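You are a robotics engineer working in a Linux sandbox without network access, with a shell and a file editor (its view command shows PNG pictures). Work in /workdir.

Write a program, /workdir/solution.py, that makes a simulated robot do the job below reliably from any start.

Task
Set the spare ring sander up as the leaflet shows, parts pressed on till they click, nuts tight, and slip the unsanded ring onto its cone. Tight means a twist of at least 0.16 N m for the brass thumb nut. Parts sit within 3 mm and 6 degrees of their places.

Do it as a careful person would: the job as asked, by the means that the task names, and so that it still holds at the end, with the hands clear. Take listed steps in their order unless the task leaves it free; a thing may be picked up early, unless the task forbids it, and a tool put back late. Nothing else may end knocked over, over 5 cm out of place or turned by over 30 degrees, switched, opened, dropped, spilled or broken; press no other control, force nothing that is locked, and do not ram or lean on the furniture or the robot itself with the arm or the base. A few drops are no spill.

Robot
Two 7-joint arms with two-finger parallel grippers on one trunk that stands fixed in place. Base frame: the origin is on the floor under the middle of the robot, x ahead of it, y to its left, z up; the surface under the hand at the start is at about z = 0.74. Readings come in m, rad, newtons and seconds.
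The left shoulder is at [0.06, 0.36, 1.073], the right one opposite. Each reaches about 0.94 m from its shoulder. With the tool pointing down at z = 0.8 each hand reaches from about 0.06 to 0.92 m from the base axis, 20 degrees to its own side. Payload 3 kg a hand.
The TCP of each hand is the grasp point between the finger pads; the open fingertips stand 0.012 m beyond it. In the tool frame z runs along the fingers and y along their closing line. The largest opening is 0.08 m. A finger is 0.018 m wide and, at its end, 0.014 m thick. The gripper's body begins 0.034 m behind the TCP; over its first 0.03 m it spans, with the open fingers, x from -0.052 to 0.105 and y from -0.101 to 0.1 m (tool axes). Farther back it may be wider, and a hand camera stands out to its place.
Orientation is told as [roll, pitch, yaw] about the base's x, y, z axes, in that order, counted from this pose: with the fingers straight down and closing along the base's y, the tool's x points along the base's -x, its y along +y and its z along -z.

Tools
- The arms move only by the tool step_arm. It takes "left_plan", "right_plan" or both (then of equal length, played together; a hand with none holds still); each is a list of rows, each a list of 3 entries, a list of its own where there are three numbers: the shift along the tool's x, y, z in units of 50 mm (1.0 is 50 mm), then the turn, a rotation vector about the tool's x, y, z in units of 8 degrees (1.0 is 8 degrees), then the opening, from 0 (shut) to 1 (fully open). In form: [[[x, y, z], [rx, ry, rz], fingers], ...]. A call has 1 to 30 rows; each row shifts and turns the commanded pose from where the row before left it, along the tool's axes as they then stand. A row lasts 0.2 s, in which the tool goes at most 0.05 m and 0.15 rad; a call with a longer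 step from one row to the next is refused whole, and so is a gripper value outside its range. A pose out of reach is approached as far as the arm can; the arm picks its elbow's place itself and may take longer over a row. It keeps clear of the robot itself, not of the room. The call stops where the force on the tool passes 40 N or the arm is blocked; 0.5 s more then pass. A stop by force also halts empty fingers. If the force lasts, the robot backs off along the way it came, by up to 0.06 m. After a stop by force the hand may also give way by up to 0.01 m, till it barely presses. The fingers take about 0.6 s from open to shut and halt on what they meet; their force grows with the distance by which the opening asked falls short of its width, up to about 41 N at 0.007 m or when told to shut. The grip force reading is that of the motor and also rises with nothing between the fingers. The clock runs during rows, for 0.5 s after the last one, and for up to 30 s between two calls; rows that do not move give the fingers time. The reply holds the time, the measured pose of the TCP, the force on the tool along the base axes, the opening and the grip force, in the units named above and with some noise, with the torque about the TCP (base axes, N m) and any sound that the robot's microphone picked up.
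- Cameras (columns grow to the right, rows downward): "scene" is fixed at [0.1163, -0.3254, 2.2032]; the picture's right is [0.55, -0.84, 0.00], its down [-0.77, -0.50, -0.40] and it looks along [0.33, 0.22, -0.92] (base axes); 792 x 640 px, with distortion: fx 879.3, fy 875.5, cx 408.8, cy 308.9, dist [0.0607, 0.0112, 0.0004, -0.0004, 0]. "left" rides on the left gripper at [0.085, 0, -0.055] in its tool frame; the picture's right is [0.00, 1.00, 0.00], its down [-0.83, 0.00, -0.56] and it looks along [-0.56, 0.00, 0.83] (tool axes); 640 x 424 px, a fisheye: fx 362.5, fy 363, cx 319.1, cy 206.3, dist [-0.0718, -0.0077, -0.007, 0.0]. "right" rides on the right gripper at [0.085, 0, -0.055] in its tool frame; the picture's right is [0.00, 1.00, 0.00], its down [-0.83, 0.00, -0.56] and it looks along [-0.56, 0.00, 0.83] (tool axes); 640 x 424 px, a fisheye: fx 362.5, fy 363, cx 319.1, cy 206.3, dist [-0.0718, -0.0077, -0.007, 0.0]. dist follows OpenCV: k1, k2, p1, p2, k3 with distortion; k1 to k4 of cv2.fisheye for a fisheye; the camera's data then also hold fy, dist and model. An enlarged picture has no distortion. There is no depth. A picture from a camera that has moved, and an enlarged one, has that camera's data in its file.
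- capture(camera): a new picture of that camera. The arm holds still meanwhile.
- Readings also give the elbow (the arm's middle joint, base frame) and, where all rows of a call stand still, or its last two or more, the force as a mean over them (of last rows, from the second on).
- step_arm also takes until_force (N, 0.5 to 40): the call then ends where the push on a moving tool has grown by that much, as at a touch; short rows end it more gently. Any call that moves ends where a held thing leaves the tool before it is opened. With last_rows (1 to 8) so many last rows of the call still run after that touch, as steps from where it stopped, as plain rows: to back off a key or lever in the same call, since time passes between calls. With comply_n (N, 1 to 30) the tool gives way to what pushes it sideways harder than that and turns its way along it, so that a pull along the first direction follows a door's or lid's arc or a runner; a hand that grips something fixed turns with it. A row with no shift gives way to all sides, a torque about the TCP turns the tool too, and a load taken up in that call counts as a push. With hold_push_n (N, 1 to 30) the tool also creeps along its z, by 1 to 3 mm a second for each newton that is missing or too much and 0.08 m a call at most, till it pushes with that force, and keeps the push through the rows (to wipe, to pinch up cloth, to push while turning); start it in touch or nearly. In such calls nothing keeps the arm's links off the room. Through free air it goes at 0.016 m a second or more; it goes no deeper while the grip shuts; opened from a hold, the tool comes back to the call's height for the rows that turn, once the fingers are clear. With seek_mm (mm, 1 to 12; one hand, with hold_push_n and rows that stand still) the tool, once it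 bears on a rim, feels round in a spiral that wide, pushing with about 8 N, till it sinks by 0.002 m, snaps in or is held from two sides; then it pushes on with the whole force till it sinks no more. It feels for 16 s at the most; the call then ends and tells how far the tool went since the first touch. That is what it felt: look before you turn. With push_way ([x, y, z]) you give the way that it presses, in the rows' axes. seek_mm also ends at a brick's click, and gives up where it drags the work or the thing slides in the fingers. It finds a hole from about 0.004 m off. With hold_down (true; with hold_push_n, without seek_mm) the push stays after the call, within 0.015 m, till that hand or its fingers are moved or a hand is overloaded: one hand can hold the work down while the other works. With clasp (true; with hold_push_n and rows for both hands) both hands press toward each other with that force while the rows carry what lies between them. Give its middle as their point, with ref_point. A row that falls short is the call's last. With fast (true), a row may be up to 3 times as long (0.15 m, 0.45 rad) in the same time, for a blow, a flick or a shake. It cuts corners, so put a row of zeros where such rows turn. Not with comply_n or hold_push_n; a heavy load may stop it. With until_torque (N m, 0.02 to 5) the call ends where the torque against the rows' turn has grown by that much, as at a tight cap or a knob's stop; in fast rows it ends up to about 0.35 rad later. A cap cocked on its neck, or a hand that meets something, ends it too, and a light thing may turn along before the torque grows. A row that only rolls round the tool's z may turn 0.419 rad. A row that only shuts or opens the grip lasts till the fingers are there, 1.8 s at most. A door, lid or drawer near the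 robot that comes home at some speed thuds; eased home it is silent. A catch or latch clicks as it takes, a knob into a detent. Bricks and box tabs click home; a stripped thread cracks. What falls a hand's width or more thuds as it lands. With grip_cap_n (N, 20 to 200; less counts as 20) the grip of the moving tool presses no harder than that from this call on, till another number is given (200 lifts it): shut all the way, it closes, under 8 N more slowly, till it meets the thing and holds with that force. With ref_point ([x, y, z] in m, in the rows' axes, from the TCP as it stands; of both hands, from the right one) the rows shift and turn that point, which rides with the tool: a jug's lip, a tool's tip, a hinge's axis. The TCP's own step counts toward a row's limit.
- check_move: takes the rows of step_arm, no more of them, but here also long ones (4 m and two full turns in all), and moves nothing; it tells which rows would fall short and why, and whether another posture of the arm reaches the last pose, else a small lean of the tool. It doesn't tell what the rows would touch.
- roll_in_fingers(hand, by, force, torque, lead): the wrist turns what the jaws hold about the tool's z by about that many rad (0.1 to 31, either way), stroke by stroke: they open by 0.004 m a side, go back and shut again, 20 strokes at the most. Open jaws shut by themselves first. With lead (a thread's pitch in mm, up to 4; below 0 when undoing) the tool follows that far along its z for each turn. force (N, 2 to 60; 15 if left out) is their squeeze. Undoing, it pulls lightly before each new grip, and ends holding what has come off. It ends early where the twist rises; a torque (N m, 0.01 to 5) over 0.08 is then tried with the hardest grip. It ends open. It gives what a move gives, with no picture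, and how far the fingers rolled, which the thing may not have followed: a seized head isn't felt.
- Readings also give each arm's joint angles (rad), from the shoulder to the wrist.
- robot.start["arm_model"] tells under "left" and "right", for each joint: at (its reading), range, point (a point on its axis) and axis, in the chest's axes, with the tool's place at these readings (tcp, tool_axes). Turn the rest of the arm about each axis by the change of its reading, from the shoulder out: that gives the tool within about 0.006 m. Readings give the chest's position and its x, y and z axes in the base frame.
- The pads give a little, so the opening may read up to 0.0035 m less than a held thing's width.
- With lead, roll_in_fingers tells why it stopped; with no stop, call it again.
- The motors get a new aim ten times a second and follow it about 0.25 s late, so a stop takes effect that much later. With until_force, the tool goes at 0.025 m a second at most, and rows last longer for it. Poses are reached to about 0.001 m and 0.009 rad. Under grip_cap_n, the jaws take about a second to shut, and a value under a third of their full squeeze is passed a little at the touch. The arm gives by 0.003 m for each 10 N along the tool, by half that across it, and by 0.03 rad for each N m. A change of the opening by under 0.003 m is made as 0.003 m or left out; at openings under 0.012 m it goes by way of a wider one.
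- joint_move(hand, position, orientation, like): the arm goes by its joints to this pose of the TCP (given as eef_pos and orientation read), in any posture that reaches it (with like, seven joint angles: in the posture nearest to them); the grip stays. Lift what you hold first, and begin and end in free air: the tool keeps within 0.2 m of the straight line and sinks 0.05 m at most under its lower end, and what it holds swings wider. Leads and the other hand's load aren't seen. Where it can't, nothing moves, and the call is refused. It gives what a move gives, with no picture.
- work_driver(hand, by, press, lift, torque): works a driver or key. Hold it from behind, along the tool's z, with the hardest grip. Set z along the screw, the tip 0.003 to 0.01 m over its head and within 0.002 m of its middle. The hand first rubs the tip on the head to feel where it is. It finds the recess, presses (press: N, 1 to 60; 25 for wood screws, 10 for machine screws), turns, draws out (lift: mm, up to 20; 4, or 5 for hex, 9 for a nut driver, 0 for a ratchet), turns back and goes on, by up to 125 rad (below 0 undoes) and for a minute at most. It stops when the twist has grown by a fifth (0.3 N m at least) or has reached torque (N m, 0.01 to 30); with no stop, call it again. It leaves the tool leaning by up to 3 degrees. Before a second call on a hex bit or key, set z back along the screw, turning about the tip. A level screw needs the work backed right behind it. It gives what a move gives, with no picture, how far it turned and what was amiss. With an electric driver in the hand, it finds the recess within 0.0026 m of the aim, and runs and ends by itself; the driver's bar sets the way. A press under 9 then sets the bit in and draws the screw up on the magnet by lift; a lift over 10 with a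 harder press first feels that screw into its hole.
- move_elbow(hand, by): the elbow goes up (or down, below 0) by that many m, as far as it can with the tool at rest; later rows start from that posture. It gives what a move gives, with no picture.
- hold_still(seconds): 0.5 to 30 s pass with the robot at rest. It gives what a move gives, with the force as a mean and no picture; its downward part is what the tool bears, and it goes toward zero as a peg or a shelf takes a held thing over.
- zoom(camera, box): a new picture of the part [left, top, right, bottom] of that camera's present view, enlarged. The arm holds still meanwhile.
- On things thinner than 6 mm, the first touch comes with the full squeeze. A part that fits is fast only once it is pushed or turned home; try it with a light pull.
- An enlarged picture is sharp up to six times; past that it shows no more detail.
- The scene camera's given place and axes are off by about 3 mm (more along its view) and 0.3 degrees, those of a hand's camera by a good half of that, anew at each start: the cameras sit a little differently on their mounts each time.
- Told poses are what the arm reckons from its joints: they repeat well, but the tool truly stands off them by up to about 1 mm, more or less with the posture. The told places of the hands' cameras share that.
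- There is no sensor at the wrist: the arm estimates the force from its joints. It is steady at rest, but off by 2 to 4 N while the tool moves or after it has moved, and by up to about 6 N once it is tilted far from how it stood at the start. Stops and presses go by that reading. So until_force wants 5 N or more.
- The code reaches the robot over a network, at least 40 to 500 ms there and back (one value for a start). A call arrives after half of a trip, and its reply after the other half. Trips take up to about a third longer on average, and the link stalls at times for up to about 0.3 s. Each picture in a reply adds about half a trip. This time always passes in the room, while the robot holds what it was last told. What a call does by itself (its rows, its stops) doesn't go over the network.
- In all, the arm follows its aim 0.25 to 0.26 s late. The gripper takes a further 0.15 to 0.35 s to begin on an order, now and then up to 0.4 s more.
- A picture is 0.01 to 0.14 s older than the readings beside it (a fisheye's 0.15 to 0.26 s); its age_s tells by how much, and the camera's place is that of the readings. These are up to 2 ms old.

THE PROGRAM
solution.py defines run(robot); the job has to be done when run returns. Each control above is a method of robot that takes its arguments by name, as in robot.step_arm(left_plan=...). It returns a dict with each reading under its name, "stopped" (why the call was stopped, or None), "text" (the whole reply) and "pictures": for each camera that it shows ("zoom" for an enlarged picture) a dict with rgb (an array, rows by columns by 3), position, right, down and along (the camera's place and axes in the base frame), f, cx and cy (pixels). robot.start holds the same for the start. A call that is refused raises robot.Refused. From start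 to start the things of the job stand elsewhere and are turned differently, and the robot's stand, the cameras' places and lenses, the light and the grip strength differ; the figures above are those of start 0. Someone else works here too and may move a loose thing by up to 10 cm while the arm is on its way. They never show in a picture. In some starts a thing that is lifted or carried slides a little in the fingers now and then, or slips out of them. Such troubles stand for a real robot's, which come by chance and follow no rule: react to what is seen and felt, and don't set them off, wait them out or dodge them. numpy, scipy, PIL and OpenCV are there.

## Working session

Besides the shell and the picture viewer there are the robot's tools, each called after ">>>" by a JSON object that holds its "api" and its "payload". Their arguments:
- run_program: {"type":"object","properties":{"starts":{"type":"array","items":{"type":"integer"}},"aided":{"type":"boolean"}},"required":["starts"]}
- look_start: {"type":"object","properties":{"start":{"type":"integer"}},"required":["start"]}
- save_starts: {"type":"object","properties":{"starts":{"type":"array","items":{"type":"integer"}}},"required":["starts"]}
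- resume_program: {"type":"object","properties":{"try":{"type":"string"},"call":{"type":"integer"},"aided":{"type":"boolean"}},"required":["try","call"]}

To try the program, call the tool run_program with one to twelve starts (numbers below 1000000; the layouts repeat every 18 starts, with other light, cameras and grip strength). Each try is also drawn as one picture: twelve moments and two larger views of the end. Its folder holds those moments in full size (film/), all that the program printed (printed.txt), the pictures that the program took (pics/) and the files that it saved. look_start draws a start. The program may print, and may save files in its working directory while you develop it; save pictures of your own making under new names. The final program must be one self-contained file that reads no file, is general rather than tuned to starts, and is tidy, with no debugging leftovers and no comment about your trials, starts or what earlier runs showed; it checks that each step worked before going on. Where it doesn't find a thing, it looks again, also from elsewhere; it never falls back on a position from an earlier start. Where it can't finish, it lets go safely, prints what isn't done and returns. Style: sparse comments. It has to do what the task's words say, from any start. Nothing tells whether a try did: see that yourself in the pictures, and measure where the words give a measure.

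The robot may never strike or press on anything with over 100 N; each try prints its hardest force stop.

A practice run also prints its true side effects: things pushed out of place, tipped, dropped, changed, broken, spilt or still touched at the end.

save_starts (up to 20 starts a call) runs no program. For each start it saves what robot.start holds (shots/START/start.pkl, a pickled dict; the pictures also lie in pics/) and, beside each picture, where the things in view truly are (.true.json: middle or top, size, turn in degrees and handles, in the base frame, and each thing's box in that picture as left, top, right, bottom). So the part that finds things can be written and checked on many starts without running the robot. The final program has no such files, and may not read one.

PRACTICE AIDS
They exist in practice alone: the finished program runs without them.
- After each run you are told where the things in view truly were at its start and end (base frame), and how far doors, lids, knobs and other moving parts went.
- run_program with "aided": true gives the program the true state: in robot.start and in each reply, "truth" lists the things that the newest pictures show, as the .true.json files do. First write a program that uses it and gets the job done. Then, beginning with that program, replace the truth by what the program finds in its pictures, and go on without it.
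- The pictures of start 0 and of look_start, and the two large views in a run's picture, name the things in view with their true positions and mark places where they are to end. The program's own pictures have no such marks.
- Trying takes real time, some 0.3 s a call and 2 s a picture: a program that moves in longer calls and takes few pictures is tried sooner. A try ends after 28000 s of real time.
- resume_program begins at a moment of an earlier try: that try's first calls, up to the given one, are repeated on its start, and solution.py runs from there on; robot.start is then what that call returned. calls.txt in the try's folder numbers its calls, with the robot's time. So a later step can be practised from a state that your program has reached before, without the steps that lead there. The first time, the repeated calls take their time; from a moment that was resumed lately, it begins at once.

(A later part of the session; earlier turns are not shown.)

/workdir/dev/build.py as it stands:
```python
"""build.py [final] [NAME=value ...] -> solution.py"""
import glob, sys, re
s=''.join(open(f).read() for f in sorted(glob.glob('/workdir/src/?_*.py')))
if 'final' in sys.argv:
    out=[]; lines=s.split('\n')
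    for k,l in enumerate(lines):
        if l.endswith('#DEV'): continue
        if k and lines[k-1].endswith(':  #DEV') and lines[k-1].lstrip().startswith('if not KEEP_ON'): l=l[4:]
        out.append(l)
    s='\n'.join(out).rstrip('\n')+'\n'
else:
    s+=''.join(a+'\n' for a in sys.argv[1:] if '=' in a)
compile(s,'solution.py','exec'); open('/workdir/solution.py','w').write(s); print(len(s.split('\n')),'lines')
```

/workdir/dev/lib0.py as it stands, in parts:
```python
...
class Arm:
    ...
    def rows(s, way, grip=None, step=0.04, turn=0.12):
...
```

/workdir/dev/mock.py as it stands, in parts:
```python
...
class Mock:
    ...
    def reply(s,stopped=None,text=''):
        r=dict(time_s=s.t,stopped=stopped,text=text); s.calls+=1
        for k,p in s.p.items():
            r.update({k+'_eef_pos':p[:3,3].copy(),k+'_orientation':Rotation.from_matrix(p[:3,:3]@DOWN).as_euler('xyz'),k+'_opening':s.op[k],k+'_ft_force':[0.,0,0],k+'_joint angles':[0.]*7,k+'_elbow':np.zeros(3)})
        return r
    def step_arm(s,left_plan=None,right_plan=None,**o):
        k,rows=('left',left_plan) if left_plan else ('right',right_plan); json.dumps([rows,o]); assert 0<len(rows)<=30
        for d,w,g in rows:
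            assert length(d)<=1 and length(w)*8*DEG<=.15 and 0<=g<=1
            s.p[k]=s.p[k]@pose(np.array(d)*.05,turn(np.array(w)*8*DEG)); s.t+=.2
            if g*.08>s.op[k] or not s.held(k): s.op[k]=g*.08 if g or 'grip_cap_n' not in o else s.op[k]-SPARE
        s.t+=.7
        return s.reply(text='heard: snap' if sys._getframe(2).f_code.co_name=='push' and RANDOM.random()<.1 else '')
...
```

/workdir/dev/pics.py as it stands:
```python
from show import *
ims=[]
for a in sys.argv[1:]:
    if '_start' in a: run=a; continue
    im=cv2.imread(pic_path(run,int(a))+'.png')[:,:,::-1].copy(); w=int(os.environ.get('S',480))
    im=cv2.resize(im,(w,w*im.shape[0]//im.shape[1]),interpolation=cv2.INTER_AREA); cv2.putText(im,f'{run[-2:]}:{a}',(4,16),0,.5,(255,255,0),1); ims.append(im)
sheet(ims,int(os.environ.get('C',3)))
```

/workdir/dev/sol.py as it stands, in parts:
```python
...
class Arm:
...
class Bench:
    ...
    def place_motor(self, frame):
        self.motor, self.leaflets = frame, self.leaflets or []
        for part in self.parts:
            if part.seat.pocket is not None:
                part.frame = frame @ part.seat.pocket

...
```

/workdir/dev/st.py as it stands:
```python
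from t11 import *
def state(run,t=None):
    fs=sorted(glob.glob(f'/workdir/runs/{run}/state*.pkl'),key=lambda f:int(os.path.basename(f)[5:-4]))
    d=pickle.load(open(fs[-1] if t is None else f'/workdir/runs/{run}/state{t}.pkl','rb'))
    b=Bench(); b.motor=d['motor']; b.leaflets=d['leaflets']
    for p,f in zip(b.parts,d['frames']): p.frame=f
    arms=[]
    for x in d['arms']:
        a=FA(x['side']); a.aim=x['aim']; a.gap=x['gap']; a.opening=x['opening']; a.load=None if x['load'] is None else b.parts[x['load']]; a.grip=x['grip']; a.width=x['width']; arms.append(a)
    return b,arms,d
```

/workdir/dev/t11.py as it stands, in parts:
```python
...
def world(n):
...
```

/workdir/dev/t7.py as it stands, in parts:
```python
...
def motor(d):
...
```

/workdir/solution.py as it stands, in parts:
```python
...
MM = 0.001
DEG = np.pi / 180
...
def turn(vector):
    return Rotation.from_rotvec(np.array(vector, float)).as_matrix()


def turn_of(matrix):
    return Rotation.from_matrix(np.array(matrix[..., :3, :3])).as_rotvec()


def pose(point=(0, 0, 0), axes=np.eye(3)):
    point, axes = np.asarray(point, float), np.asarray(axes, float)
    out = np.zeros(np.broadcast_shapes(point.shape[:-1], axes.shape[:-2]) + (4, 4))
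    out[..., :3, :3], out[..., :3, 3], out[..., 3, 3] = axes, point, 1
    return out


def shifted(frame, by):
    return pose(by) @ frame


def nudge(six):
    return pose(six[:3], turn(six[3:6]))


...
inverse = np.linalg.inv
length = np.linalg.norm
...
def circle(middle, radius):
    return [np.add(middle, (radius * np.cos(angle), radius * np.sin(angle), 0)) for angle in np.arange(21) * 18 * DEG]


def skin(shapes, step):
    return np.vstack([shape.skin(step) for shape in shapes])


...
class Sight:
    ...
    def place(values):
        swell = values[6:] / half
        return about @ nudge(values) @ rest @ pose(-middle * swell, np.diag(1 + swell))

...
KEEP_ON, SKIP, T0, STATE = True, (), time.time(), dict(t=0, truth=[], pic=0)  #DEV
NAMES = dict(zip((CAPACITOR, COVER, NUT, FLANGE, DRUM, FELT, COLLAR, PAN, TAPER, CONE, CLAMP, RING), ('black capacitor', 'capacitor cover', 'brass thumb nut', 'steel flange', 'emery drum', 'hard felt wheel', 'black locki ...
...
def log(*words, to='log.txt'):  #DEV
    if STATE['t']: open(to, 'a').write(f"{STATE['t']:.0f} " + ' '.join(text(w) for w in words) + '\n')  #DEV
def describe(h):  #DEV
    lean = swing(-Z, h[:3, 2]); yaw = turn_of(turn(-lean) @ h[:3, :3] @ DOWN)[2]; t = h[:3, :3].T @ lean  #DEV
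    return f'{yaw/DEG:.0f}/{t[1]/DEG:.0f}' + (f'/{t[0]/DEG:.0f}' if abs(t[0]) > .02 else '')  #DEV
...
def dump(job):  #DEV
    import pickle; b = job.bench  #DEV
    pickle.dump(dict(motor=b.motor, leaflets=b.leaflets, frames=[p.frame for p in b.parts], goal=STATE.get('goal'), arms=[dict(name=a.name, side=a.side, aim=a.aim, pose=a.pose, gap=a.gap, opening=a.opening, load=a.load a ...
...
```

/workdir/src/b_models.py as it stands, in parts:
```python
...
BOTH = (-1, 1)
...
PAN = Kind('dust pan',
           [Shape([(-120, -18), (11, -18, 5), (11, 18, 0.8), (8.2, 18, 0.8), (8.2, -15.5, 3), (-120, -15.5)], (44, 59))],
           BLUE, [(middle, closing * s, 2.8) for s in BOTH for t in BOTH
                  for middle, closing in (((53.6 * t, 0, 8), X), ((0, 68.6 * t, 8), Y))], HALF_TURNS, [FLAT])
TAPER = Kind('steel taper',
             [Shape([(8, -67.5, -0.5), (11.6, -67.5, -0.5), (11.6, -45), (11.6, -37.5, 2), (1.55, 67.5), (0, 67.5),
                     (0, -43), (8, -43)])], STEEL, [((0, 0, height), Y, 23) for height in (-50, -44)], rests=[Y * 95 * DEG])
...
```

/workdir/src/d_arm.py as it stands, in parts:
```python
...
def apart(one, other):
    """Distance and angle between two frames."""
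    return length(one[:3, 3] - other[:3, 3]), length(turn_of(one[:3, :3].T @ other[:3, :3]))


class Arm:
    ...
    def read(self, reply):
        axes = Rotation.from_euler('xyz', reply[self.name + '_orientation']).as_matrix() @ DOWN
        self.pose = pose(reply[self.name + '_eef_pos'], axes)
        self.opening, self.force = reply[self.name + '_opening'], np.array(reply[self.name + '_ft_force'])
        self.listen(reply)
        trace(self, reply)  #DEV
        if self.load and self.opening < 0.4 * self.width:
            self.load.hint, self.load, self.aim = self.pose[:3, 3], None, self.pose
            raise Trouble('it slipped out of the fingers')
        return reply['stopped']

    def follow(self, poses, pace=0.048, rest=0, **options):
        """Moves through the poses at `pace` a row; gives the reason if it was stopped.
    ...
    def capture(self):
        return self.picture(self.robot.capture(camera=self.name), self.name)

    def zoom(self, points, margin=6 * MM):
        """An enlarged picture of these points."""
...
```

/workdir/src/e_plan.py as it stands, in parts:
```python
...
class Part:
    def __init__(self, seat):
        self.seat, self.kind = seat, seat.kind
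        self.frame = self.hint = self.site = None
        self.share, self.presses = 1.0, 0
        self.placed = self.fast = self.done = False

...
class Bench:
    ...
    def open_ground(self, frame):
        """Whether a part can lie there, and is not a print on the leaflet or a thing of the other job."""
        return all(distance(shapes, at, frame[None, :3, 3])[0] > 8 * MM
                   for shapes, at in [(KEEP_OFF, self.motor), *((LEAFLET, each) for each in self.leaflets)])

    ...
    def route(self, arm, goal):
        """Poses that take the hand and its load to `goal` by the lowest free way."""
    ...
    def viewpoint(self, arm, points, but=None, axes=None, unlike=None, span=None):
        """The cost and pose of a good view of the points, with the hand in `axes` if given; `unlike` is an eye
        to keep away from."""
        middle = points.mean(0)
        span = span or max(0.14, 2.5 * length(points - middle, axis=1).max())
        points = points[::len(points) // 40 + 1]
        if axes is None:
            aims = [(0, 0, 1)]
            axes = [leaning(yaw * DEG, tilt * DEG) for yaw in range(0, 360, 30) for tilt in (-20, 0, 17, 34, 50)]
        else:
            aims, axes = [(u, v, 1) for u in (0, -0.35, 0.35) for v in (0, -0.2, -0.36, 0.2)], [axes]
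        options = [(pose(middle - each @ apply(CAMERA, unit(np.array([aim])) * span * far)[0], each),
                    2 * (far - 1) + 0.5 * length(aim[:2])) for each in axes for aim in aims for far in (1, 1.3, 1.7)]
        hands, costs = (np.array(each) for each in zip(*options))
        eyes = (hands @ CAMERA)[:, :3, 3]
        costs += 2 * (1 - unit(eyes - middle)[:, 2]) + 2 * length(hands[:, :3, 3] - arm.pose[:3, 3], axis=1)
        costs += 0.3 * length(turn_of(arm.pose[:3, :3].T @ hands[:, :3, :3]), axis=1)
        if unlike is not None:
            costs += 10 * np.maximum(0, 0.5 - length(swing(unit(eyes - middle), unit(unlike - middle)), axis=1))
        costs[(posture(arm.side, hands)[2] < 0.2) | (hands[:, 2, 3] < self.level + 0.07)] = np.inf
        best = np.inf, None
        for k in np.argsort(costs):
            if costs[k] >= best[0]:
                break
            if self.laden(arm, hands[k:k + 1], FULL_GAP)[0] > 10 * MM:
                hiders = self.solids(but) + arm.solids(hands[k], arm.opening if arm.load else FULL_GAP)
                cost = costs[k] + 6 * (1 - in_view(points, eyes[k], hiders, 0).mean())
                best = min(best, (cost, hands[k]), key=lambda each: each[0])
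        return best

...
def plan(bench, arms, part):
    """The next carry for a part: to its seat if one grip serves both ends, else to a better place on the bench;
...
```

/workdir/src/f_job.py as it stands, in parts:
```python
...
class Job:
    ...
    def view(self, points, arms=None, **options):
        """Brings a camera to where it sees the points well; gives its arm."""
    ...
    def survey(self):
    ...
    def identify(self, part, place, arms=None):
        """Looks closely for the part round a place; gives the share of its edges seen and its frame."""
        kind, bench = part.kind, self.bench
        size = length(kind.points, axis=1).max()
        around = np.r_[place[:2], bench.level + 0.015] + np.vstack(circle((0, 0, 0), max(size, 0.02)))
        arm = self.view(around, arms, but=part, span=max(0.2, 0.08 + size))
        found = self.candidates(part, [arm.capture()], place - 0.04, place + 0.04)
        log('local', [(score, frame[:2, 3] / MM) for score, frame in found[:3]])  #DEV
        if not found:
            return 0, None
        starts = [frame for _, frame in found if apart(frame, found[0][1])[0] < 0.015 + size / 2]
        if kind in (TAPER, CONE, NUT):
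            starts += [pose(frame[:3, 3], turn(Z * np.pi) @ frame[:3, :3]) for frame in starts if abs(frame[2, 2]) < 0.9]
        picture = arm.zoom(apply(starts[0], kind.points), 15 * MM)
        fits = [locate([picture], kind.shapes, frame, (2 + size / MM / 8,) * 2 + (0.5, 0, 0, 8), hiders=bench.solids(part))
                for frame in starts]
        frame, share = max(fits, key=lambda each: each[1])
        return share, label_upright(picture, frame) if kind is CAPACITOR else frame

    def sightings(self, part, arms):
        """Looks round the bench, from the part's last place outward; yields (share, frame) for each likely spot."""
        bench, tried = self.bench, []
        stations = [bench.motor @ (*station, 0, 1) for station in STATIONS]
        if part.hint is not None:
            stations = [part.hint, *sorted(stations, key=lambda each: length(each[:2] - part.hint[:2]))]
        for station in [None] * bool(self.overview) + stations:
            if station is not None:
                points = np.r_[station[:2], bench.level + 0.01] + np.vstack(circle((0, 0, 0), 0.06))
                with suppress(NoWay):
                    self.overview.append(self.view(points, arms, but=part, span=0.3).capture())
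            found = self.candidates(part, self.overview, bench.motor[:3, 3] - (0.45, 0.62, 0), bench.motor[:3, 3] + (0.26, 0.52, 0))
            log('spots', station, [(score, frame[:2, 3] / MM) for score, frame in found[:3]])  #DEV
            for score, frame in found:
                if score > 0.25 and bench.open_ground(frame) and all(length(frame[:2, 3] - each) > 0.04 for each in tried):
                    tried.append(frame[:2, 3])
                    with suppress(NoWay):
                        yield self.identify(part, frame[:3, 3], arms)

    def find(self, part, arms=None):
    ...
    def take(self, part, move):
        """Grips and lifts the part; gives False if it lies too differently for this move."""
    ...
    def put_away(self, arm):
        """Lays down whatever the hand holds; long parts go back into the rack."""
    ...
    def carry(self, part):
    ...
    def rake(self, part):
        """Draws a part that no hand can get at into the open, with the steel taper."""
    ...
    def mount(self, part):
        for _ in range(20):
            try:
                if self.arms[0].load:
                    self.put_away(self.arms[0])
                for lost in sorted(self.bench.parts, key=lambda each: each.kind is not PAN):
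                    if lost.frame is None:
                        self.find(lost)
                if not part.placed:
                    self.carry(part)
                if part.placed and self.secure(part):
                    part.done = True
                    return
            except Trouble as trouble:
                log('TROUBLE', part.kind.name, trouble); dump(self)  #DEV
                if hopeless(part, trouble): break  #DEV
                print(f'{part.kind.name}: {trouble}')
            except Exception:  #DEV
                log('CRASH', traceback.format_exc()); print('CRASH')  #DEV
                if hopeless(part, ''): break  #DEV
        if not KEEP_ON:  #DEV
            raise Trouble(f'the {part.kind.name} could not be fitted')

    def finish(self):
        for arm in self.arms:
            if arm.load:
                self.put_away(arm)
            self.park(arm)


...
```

```bash
cd /workdir; sh() { awk -v a=$2 -v b=$3 '$1>=a && $1<=b' runs/014_start$1/log.txt | grep -v " off " | sed 's/ moved.*true-est/ T/; s/0\.00/0/g' | cut -c1-125; }; sh 2 120 271 | grep -v "fit thumb"; cd dev; rm -f /tmp/m.png;  S=480 C=3 python show.py 014_start0 105 110 014_start9 31 014_start2 109
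```

```text
134 approach left 0.57 side [-0.24 -0.08 0.11] of 5 F [2.80 0 -1.10] False
138 == find capacitor
145 spots [0.88 0.18 0.75] [[0.28 [627.4 310.5]] [0.28 [627.4 310.5]] [0.28 [627.4 250.5]]]
152 local []
158 local []
162 local [[0.17 [647.4 642.5]] [0.17 [647.4 642.5]] [0.14 [644.4 642.5]]]
162 fit capacitor [69] share 0.54 T [225.7 -477.0 -6.74]
162 fit capacitor [69] share 0.52 T [224.4 -477.0 -6.67]
162 fit capacitor [69] share 0.59 T [222.6 -481.0 -2.81]
162 fit capacitor [69] share 0.51 T [220.4 -477.5 -2.76]
168 spots [0.89 0.25 0.74 1.00] [[0.69 [876.4 175.5]] [0.69 [876.4 175.5]] [0.67 [879.4 175.5]]]
173 local []
179 local []
185 spots [0.95 0.05 0.74 1.00] [[0.72 [876.4 175.5]] [0.72 [876.4 175.5]] [0.71 [876.4 175.5]]]
188 local []
192 spots [0.71 0.25 0.74 1.00] [[0.74 [876.4 175.5]] [0.74 [876.4 175.5]] [0.74 [876.4 178.5]]]
196 spots [0.89 0.50 0.74 1.00] [[0.73 [876.4 175.5]] [0.73 [876.4 175.5]] [0.73 [876.4 178.5]]]
203 spots [0.73 -0.12 0.74 1.00] [[0.73 [876.4 175.5]] [0.73 [876.4 175.5]] [0.73 [876.4 178.5]]]
211 spots [0.69 0.50 0.74 1.00] [[0.75 [876.4 175.5]] [0.75 [876.4 175.5]] [0.73 [876.4 178.5]]]
218 spots [0.49 0.05 0.74 1.00] [[0.75 [876.4 175.5]] [0.75 [876.4 175.5]] [0.73 [876.4 178.5]]]
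225 spots [0.49 0.35 0.74 1.00] [[0.75 [876.4 175.5]] [0.75 [876.4 175.5]] [0.73 [876.4 178.5]]]
232 spots [0.48 -0.25 0.74 1.00] [[0.75 [876.4 175.5]] [0.75 [876.4 175.5]] [0.73 [876.4 178.5]]]
239 spots [0.73 -0.40 0.74 1.00] [[0.75 [876.4 175.5]] [0.75 [876.4 175.5]] [0.73 [876.4 178.5]]]
239 fit steel taper [96] share 0.86 T [-0.10 0.08 -1.12]
248 fit steel taper [98] share 0.83 T [-1.32 -0.62 -1.24]
253 approach left 0.99 side [0.03 -0.71 -0] of 6 F [-1.40 -0.10 1.60] False
256 == carry capacitor left -90/30 > 90/30 True 1.01
271 fit TOP [105 107] share 0.68 moved [-0.14 -0.03 1.68] [0 0 0.11 0 0.01 0] at [786.3 99.4 741.4] -0.34
```

View /tmp/m.png

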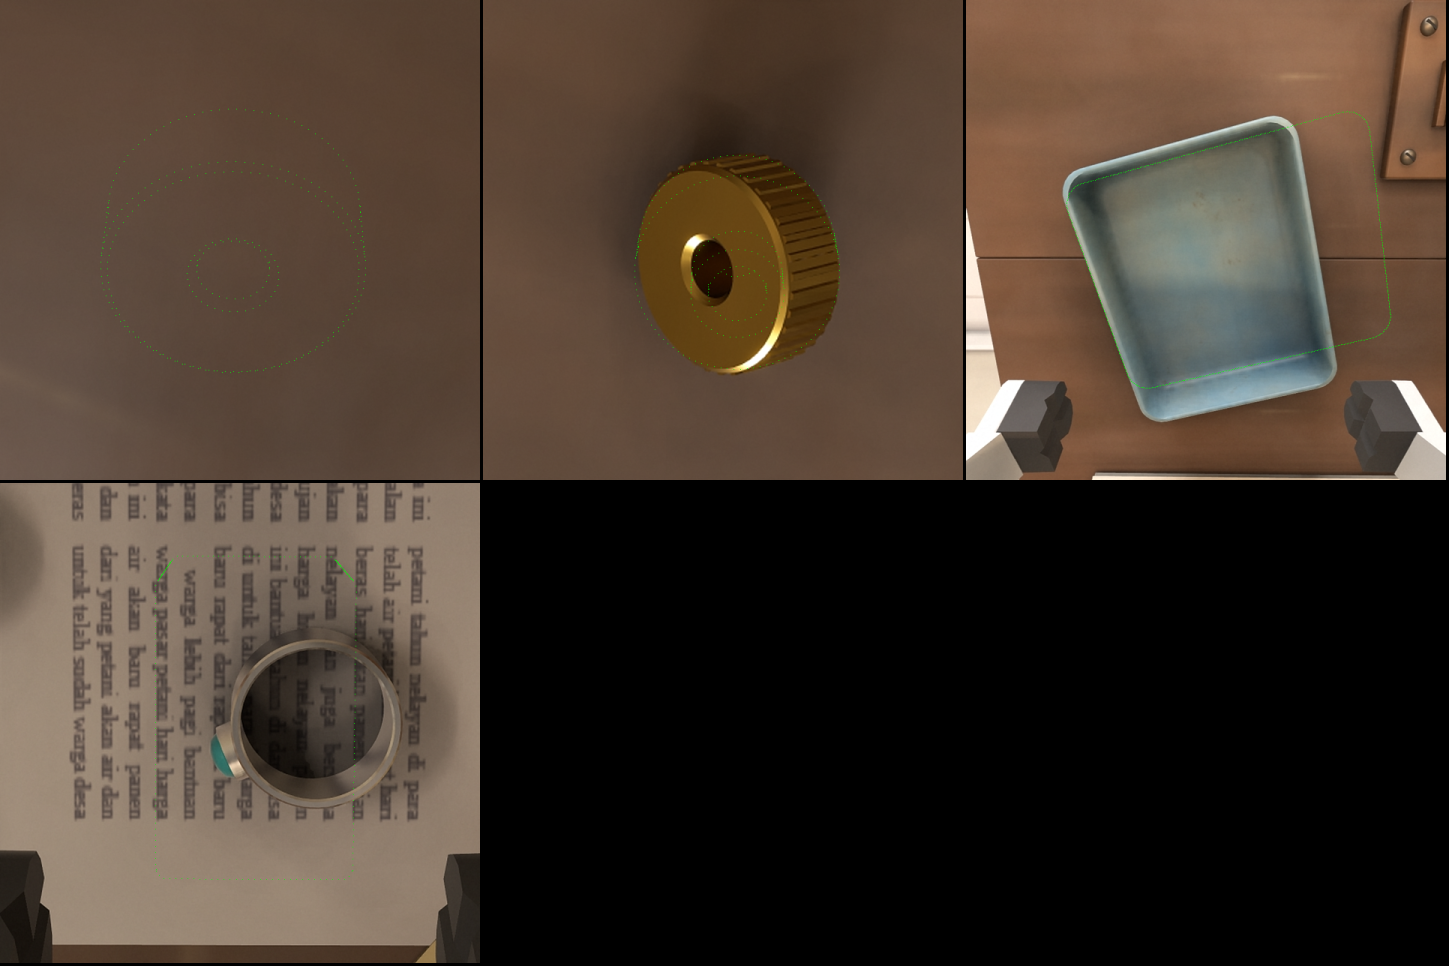

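```bash
cd /workdir; cp -r src src_014; python - <<'E'
import re
def sub(f,a,b):
    s=open(f).read(); assert s.count(a)==1,(f,a,s.count(a)); open(f,'w').write(s.replace(a,b))
sub('src/b_models.py',"(11.6, -45), (11.6, -37.5, 2)","(11.6, -37.5, 2)")
sub('src/e_plan.py',"self.share, self.presses = 1.0, 0","self.share, self.presses = 0.6, 0")
sub('src/d_arm.py',"if self.load and self.opening < 0.4 * self.width:","if self.load and (self.opening < 0.4 * self.width or 'left the tool' in (reply['stopped'] or '')):")
sub('src/e_plan.py',"            aims = [(0, 0, 1)]\n","            aims = [(0.5 * s, 0, 1) for s in (BOTH if arm.load else [0])]\n")
sub('src/f_job.py',"                    part.done = True\n","                    part.done, part.frame = True, self.bench.motor @ part.seat.frame\n")
sub('src/f_job.py',"np.r_[place[:2], bench.level + 0.015] + np.vstack(circle((0, 0, 0), max(size, 0.02)))","patch(place, bench.level + 0.015, max(size, 0.02))")
sub('src/f_job.py',"np.r_[station[:2], bench.level + 0.01] + np.vstack(circle((0, 0, 0), 0.06))","patch(station, bench.level + 0.01, 0.06)")
sub('src/b_models.py',"def skin(shapes, step):",'''def patch(place, level, radius):
    return np.vstack([circle((*place[:2], level), radius * share)[::3] for share in (0.2, 0.6, 1)])


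def skin(shapes, step):''')
sub('src/f_job.py',"""        return share, label_upright""","""        share *= bench.open_ground(frame)
        return share, label_upright""")
E
cat > dev/x2.py <<'E'

import json
def truth_of(kind, near):
    ts=[t for t in STATE['truth'] if t['name']==NAMES[kind]]
    return min(ts,key=lambda t:length(np.subtract(t['centre'][:2],near[:2]))) if ts else None
def drop(job, part, rng, pace):
    bench=job.bench
    move=plan(bench,job.arms,part)
    for _ in range(2):
        if not move:
            job.rake(part); move=plan(bench,job.arms,part)
    if not move: log('NOPLAN',part.kind.name); return
    arm=move.arm
    log('== carry', part.kind.name, arm.name, describe(move.source[0]), '>', describe(move.target[0]), move.seated, move.cost)
    if not job.take(part,move): 
        move=plan(bench,job.arms,part); arm=move.arm
        if not job.take(part,move): return
    seat=part.seat
    goal=shifted(move.target[0],seat.way*(seat.depth+.014)+seat.aside) if move.seated else move.target[-1]
    poses=bench.route(arm,goal); rows=[]; aims=[arm.aim]
    for there in [*poses,None,None]:
        there=aims[-1] if there is None else there
        shift,angle=apart(aims[-1],there)
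        for left in range(int(max(shift/pace,angle/.147))+1,0,-1):
            step=inverse(aims[-1])@there; step=np.r_[np.round(step[:3,3]/left,4),np.round(turn_of(step)/left,3)]
            rows.append([(step[:3]/.05).tolist(),(step[3:]/(8*DEG)).tolist(),0]); aims.append(aims[-1]@nudge(step))
    k=0 if rng.random()<.15 else rng.integers(0,max(1,len(rows)-2)); rows=rows[:k+4]
    if k==0: rows=[[[0,0,0],[0,0,0],0] for _ in range(4)]
    for r in rows[k:]: r[2]=min(1,(arm.width+.012)/.08)
    grip=arm.grip; arm.load=None
    for first in range(0,len(rows),30): arm.read(job.robot.step_arm(**{arm.name+'_plan':rows[first:first+30]}))
    arm.aim=arm.pose; arm.gap=.08; arm.follow([],rest=8); hand=arm.pose
    at=aims[min(k+1,len(aims)-1)]@inverse(grip)
    others=[p.frame for p in bench.parts]
    rec=dict(name=part.kind.name,index=bench.parts.index(part),pace=pace,k=int(k),rows=len(aims),at=at.tolist(),hand=hand.tolist(),motor=bench.motor.tolist(),leaflets=[l.tolist() for l in bench.leaflets],frames=[None if f is None else f.tolist() for f in others],pics=[])
    def keep(p): rec['pics'].append(dict(n=p.number,cam=p.frame.tolist(),hand=p.hand.tolist())); return p
    arm=job.view(patch(hand[:3,3],bench.level+.01,.06),[arm],but=part,span=.33); keep(arm.capture())
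    known=[p.frame[:3,3] for p in bench.parts if p.kind is part.kind and p.frame is not None]
    ts=[t for t in STATE['truth'] if t['name']==NAMES[part.kind] and all(length(np.subtract(t['centre'],c))>.012 for c in known)]
    if not ts:
        STATE['truth']=job.robot.capture(camera='scene').get('truth',[]); STATE['pic']+=1; log(STATE['pic'],'picture',to='calls.log')
        ts=[t for t in STATE['truth'] if t['name']==NAMES[part.kind] and all(length(np.subtract(t['centre'],c))>.012 for c in known)]
    t=ts[0] if ts else None; rec['true']=t
    log('DROP',part.kind.name,'pace',pace,k,len(aims),'from',(at-bench.motor)[:3,3]/MM,'to',t and (np.array(t['centre'])-bench.motor[:3,3])/MM)
    if t and t['centre'][2]>.7:
        c=np.array(t['centre']); size=length(part.kind.points,axis=1).max(); eye=None; c2=c+rng.normal(size=3)*(.004,.004,0)
        with suppress(NoWay):
            for _ in range(2):
                pts=patch(c2,bench.level+.015,max(size,.02))
                arm=job.view(pts,but=part,span=max(.2,.08+size),unlike=eye)
                eye=keep(arm.zoom(patch(c2,bench.level+.015,size),25*MM)).frame[:3,3]
        part.frame=pose(c,turn(Z*(t['yaw']+90)*DEG)@part.kind.rests[0])
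    open('drops.jsonl','a').write(json.dumps(rec)+'\n')
def run(robot):
    job=Job(robot); job.survey(); bench=job.bench
    rng=np.random.default_rng(int(abs(robot.start['left_eef_pos'][0])*1e6)+int(robot.start['pictures']['left']['rgb'].sum()))
    for lost in sorted(bench.parts,key=lambda each: each.kind is not PAN):
        if lost.frame is None:
            with suppress(Trouble): job.find(lost)
    order=[9,0,1,2,3]+list(range(4,9))+[10,11,12,13]; mount_taper=rng.random()<.6
    for i in [0,1,2,3]:
        part=bench.parts[i]
        try:
            for _ in range(2):
                if part.frame is None: job.find(part)
                if not plan(bench,job.arms,part): job.rake(part)
        except Trouble as e: log('TROUBLE',part.kind.name,e); dump(job)
        except Exception: log('CRASH',traceback.format_exc())
        if job.arms[0].load: job.put_away(job.arms[0])
    for i in order:
        part=bench.parts[i]
        try:
            if job.arms[0].load: job.put_away(job.arms[0])
            if part.frame is None: continue
            if i==9 or i==10 and mount_taper:
                job.carry(part)
                if part.placed: part.frame=bench.motor@part.seat.frame
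            elif i in (1,3) and rng.random()<.5: continue
            else: drop(job,part,rng,rng.choice([.048,.02]))
        except Trouble as e: log('TROUBLE',part.kind.name,e); dump(job)
        except Exception: log('CRASH',traceback.format_exc())
    job.finish()
E
python dev/build.py; cat dev/x2.py >> solution.py; python -c "
import solution"; cat dev/mock.py | head -60; cat shots/0/pics/000_scene.true.json | head -c 900
```

```text
1672 lines
"""kinematic smoke test: no physics, no pictures"""
from t11 import *
import sol
class Mock:
    class Refused(Exception): pass
    def __init__(s,n):
        s.p={'left':pose((.63,.25,1.08),DOWN),'right':pose((.56,-.24,1.12),DOWN)}; s.op={'left':.08,'right':.08}; s.t=0; s.calls=0; s.pics=0; s.rolls=0
        s.lens=json.load(open('/workdir/start0/pics/000_left.json'))
        s.start=s.reply(); s.start['pictures']={k:s.pic(k) for k in s.p}
    def pic(s,k):
        c=s.p[k]@CAMERA; return dict(s.lens,rgb=np.full((424,640,3),90,np.uint8),position=c[:3,3],right=c[:3,0],down=c[:3,1],along=c[:3,2])
    def reply(s,stopped=None,text=''):
        r=dict(time_s=s.t,stopped=stopped,text=text); s.calls+=1
        for k,p in s.p.items():
            r.update({k+'_eef_pos':p[:3,3].copy(),k+'_orientation':Rotation.from_matrix(p[:3,:3]@DOWN).as_euler('xyz'),k+'_opening':s.op[k],k+'_ft_force':[0.,0,0],k+'_joint angles':[0.]*7,k+'_elbow':np.zeros(3)})
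        return r
    def step_arm(s,left_plan=None,right_plan=None,**o):
        k,rows=('left',left_plan) if left_plan else ('right',right_plan); json.dumps([rows,o]); assert 0<len(rows)<=30
        for d,w,g in rows:
            assert length(d)<=1 and length(w)*8*DEG<=.15 and 0<=g<=1
            s.p[k]=s.p[k]@pose(np.array(d)*.05,turn(np.array(w)*8*DEG)); s.t+=.2
            if g*.08>s.op[k] or not s.held(k): s.op[k]=g*.08 if g or 'grip_cap_n' not in o else s.op[k]-SPARE
        s.t+=.7
        return s.reply(text='heard: snap' if sys._getframe(2).f_code.co_name=='push' and RANDOM.random()<.1 else '')
    def held(s,k): return any(a.name==k and a.load for a in s.job.arms)
    def capture(s,camera): s.pics+=1; return dict(text='',pictures={camera:s.pic(camera)})
    def zoom(s,camera,box): s.pics+=1; json.dumps(box); return dict(text='',pictures={'zoom':s.pic(camera)})
    def roll_in_fingers(s,hand,**o): s.rolls+=1; s.t+=55; return s.reply('the twist rose to the torque' if s.rolls%3==0 else None)
def go(n):
    os.chdir('/tmp'); 
    for f in ('log.txt','calls.log'): open(f,'w')
    w=world(n); r=Mock(n); job=r.job=Job(r); t0=time.time()
    def loc(p,sh,f,sig,*a,**k):
        if sh is NUT.shapes and abs(f[2,3]-.954)<1e-4: f=shifted(f,-Z*.002)
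        return f,.8
    sol.locate=loc; Arm.calibrate=lambda s:None
    def fm(): job.bench.place_motor(w.motor); job.bench.leaflets=list(w.leaflets); return True
    job.find_motor=fm
    def cands(part,*a):
        f=w.parts[job.bench.parts.index(part)].frame
        return [(.8,f if part.hint is None else pose(part.hint,f[:3,:3]))]
    job.candidates=cands
    job.survey()
    for p in job.bench.parts: job.mount(p)
    job.finish(); print(n,'done',[int(p.done) for p in job.bench.parts],'sim',round(r.t),'calls',r.calls,'pics',r.pics,'cpu',round(time.time()-t0))
if __name__=='__main__':
    for n in sys.argv[1:]: go(int(n))
{"time_s": 0.0, "things": [{"name": "blue dust pan", "centre": [0.694, -0.442, 0.758], "size": [0.14, 0.11, 0.036], "yaw": -9.0, "tilt": 0, "foot_top_z": [0.74, 0.776], "box": [602, 368, 705, 469]}, {"name": "unsanded ring", "centre": [0.562, -0.33, 0.759], "size": [0.022, 0.022, 0.012], "yaw": 90.0, "tilt": 90, "foot_top_z": [0.748, 0.77], "box": [551, 439, 563, 454]}, {"name": "steel flange", "centre": [0.562, 0.17, 0.765], "size": [0.033, 0.033, 0.01], "yaw": -90.0, "tilt": 90, "foot_top_z": [0.748, 0.781], "box": [306, 287, 321, 305]}, {"name": "emery drum", "centre": [0.562, 0.355, 0.774], "size": [0.053, 0.053, 0.02], "yaw": -90.0, "tilt": 90, "foot_top_z": [0.748, 0.801], "box": [216, 227, 244, 258]}, {"name": "hard felt wheel", "centre": [0.562, 0.23, 0.772], "size": [0.047, 0.047, 0.014], "yaw": -90.0, "tilt": 90, "foot_top_z": [0.748, 0.795], "box": [275, 264, 297, 291]}, {"namTraceback (most recent call last):
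  File "<stdin>", line 11, in <module>
  File "<stdin>", line 3, in sub
AssertionError: ('src/b_models.py', 'def skin(shapes, step):', 0)
```

```bash
cd /workdir; cat > dev/ed.py <<'E'
def sub(f,a,b):
    f='/workdir/src/'+f; s=open(f).read(); assert s.count(a)==1,(f,a,s.count(a)); open(f,'w').write(s.replace(a,b))
def between(f,a,b,new):
    f='/workdir/src/'+f; s=open(f).read(); assert s.count(a)==1,(a,s.count(a)); i=s.index(a); j=s.index(b,i+len(a)) if b else len(s); open(f,'w').write(s[:i]+new+s[j:])
E
cd dev; python - <<'E'
from ed import *
sub('a_core.py',"def skin(shapes, step):",'''def patch(place, level, radius):
    return np.vstack([circle((*place[:2], level), radius * share)[::3] for share in (0.2, 0.6, 1)])


def skin(shapes, step):''')
sub('f_job.py',"""        return share, label_upright""","""        share *= bench.open_ground(frame)
        return share, label_upright""")
E
cat > t39.py <<'E'
from mock import *
exec(open('/workdir/dev/x2.py').read(),sol.__dict__)
n=int(sys.argv[1]); os.chdir('/tmp')
for f in ('log.txt','calls.log','drops.jsonl'): open(f,'w')
w=world(n); r=Mock(n)
sol.locate=lambda p,sh,f,sig,*a,**k:(f,.8); Arm.calibrate=lambda s:None
def fm(job): r.job=job; job.bench.place_motor(w.motor); job.bench.leaflets=list(w.leaflets); return True
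Job.find_motor=fm
def cands(job,part,*a):
    f=w.parts[job.bench.parts.index(part)].frame
    return [(.8,f if part.hint is None else pose(part.hint,f[:3,:3]))]
Job.candidates=cands
r.job=type('J',(),dict(arms=[]))
cap=r.capture
def capture(camera):
    if camera=='scene': return dict(truth=[])
    h=r.p[camera][:3,3]; return dict(cap(camera),truth=[dict(name=v,centre=[h[0],h[1],.75],yaw=0) for v in sol.NAMES.values()])
r.capture=capture
sol.run(r); print(r.t,r.pics)
E
python t39.py 9; grep -i "DROP\|TROUBLE\|CRASH\|stroke\|NOPLAN\|Error" /tmp/log.txt | cut -c1-150
```

```text
378.19999999999027 72
61 stroke -24/-28/14 [82.0 78.0] [11.1 79.2]
148 DROP capacitor pace 0.05 6 16 from [-102.6 444.6 71.5] to [-74.2 398.4 10.0]
167 DROP thumb nut pace 0.05 0 28 from [-348.0 144.0 105.4] to [-315.3 125.1 10.0]
187 DROP flange pace 0.02 8 14 from [-17.6 206.3 87.7] to [1.69 239.8 10.0]
206 DROP emery drum pace 0.05 0 10 from [-145.8 288.7 93.5] to [-173.3 337.7 10.0]
227 DROP felt wheel pace 0.02 16 20 from [0.03 204.0 88.0] to [-14.5 231.2 10.0]
248 DROP flange pace 0.05 3 13 from [-105.0 152.8 124.0] to [-14.6 229.2 10.0]
271 DROP locking collar pace 0.02 11 24 from [-72.9 141.9 121.5] to [-27.5 211.2 10.0]
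330 DROP sandpaper cone pace 0.02 0 22 from [-175.0 -230.0 91.2] to [-173.3 -149.5 10.0]
349 DROP clamp ring pace 0.05 0 9 from [-140.0 -312.6 83.2] to [-173.4 -289.7 10.0]
369 DROP unsanded ring pace 0.02 12 16 from [-0.02 -264.1 88.0] to [-26.6 -283.2 10.0]
```

```bash
cd /workdir; python dev/build.py; cat dev/x2.py >> solution.py
```

```text
1677 lines
```

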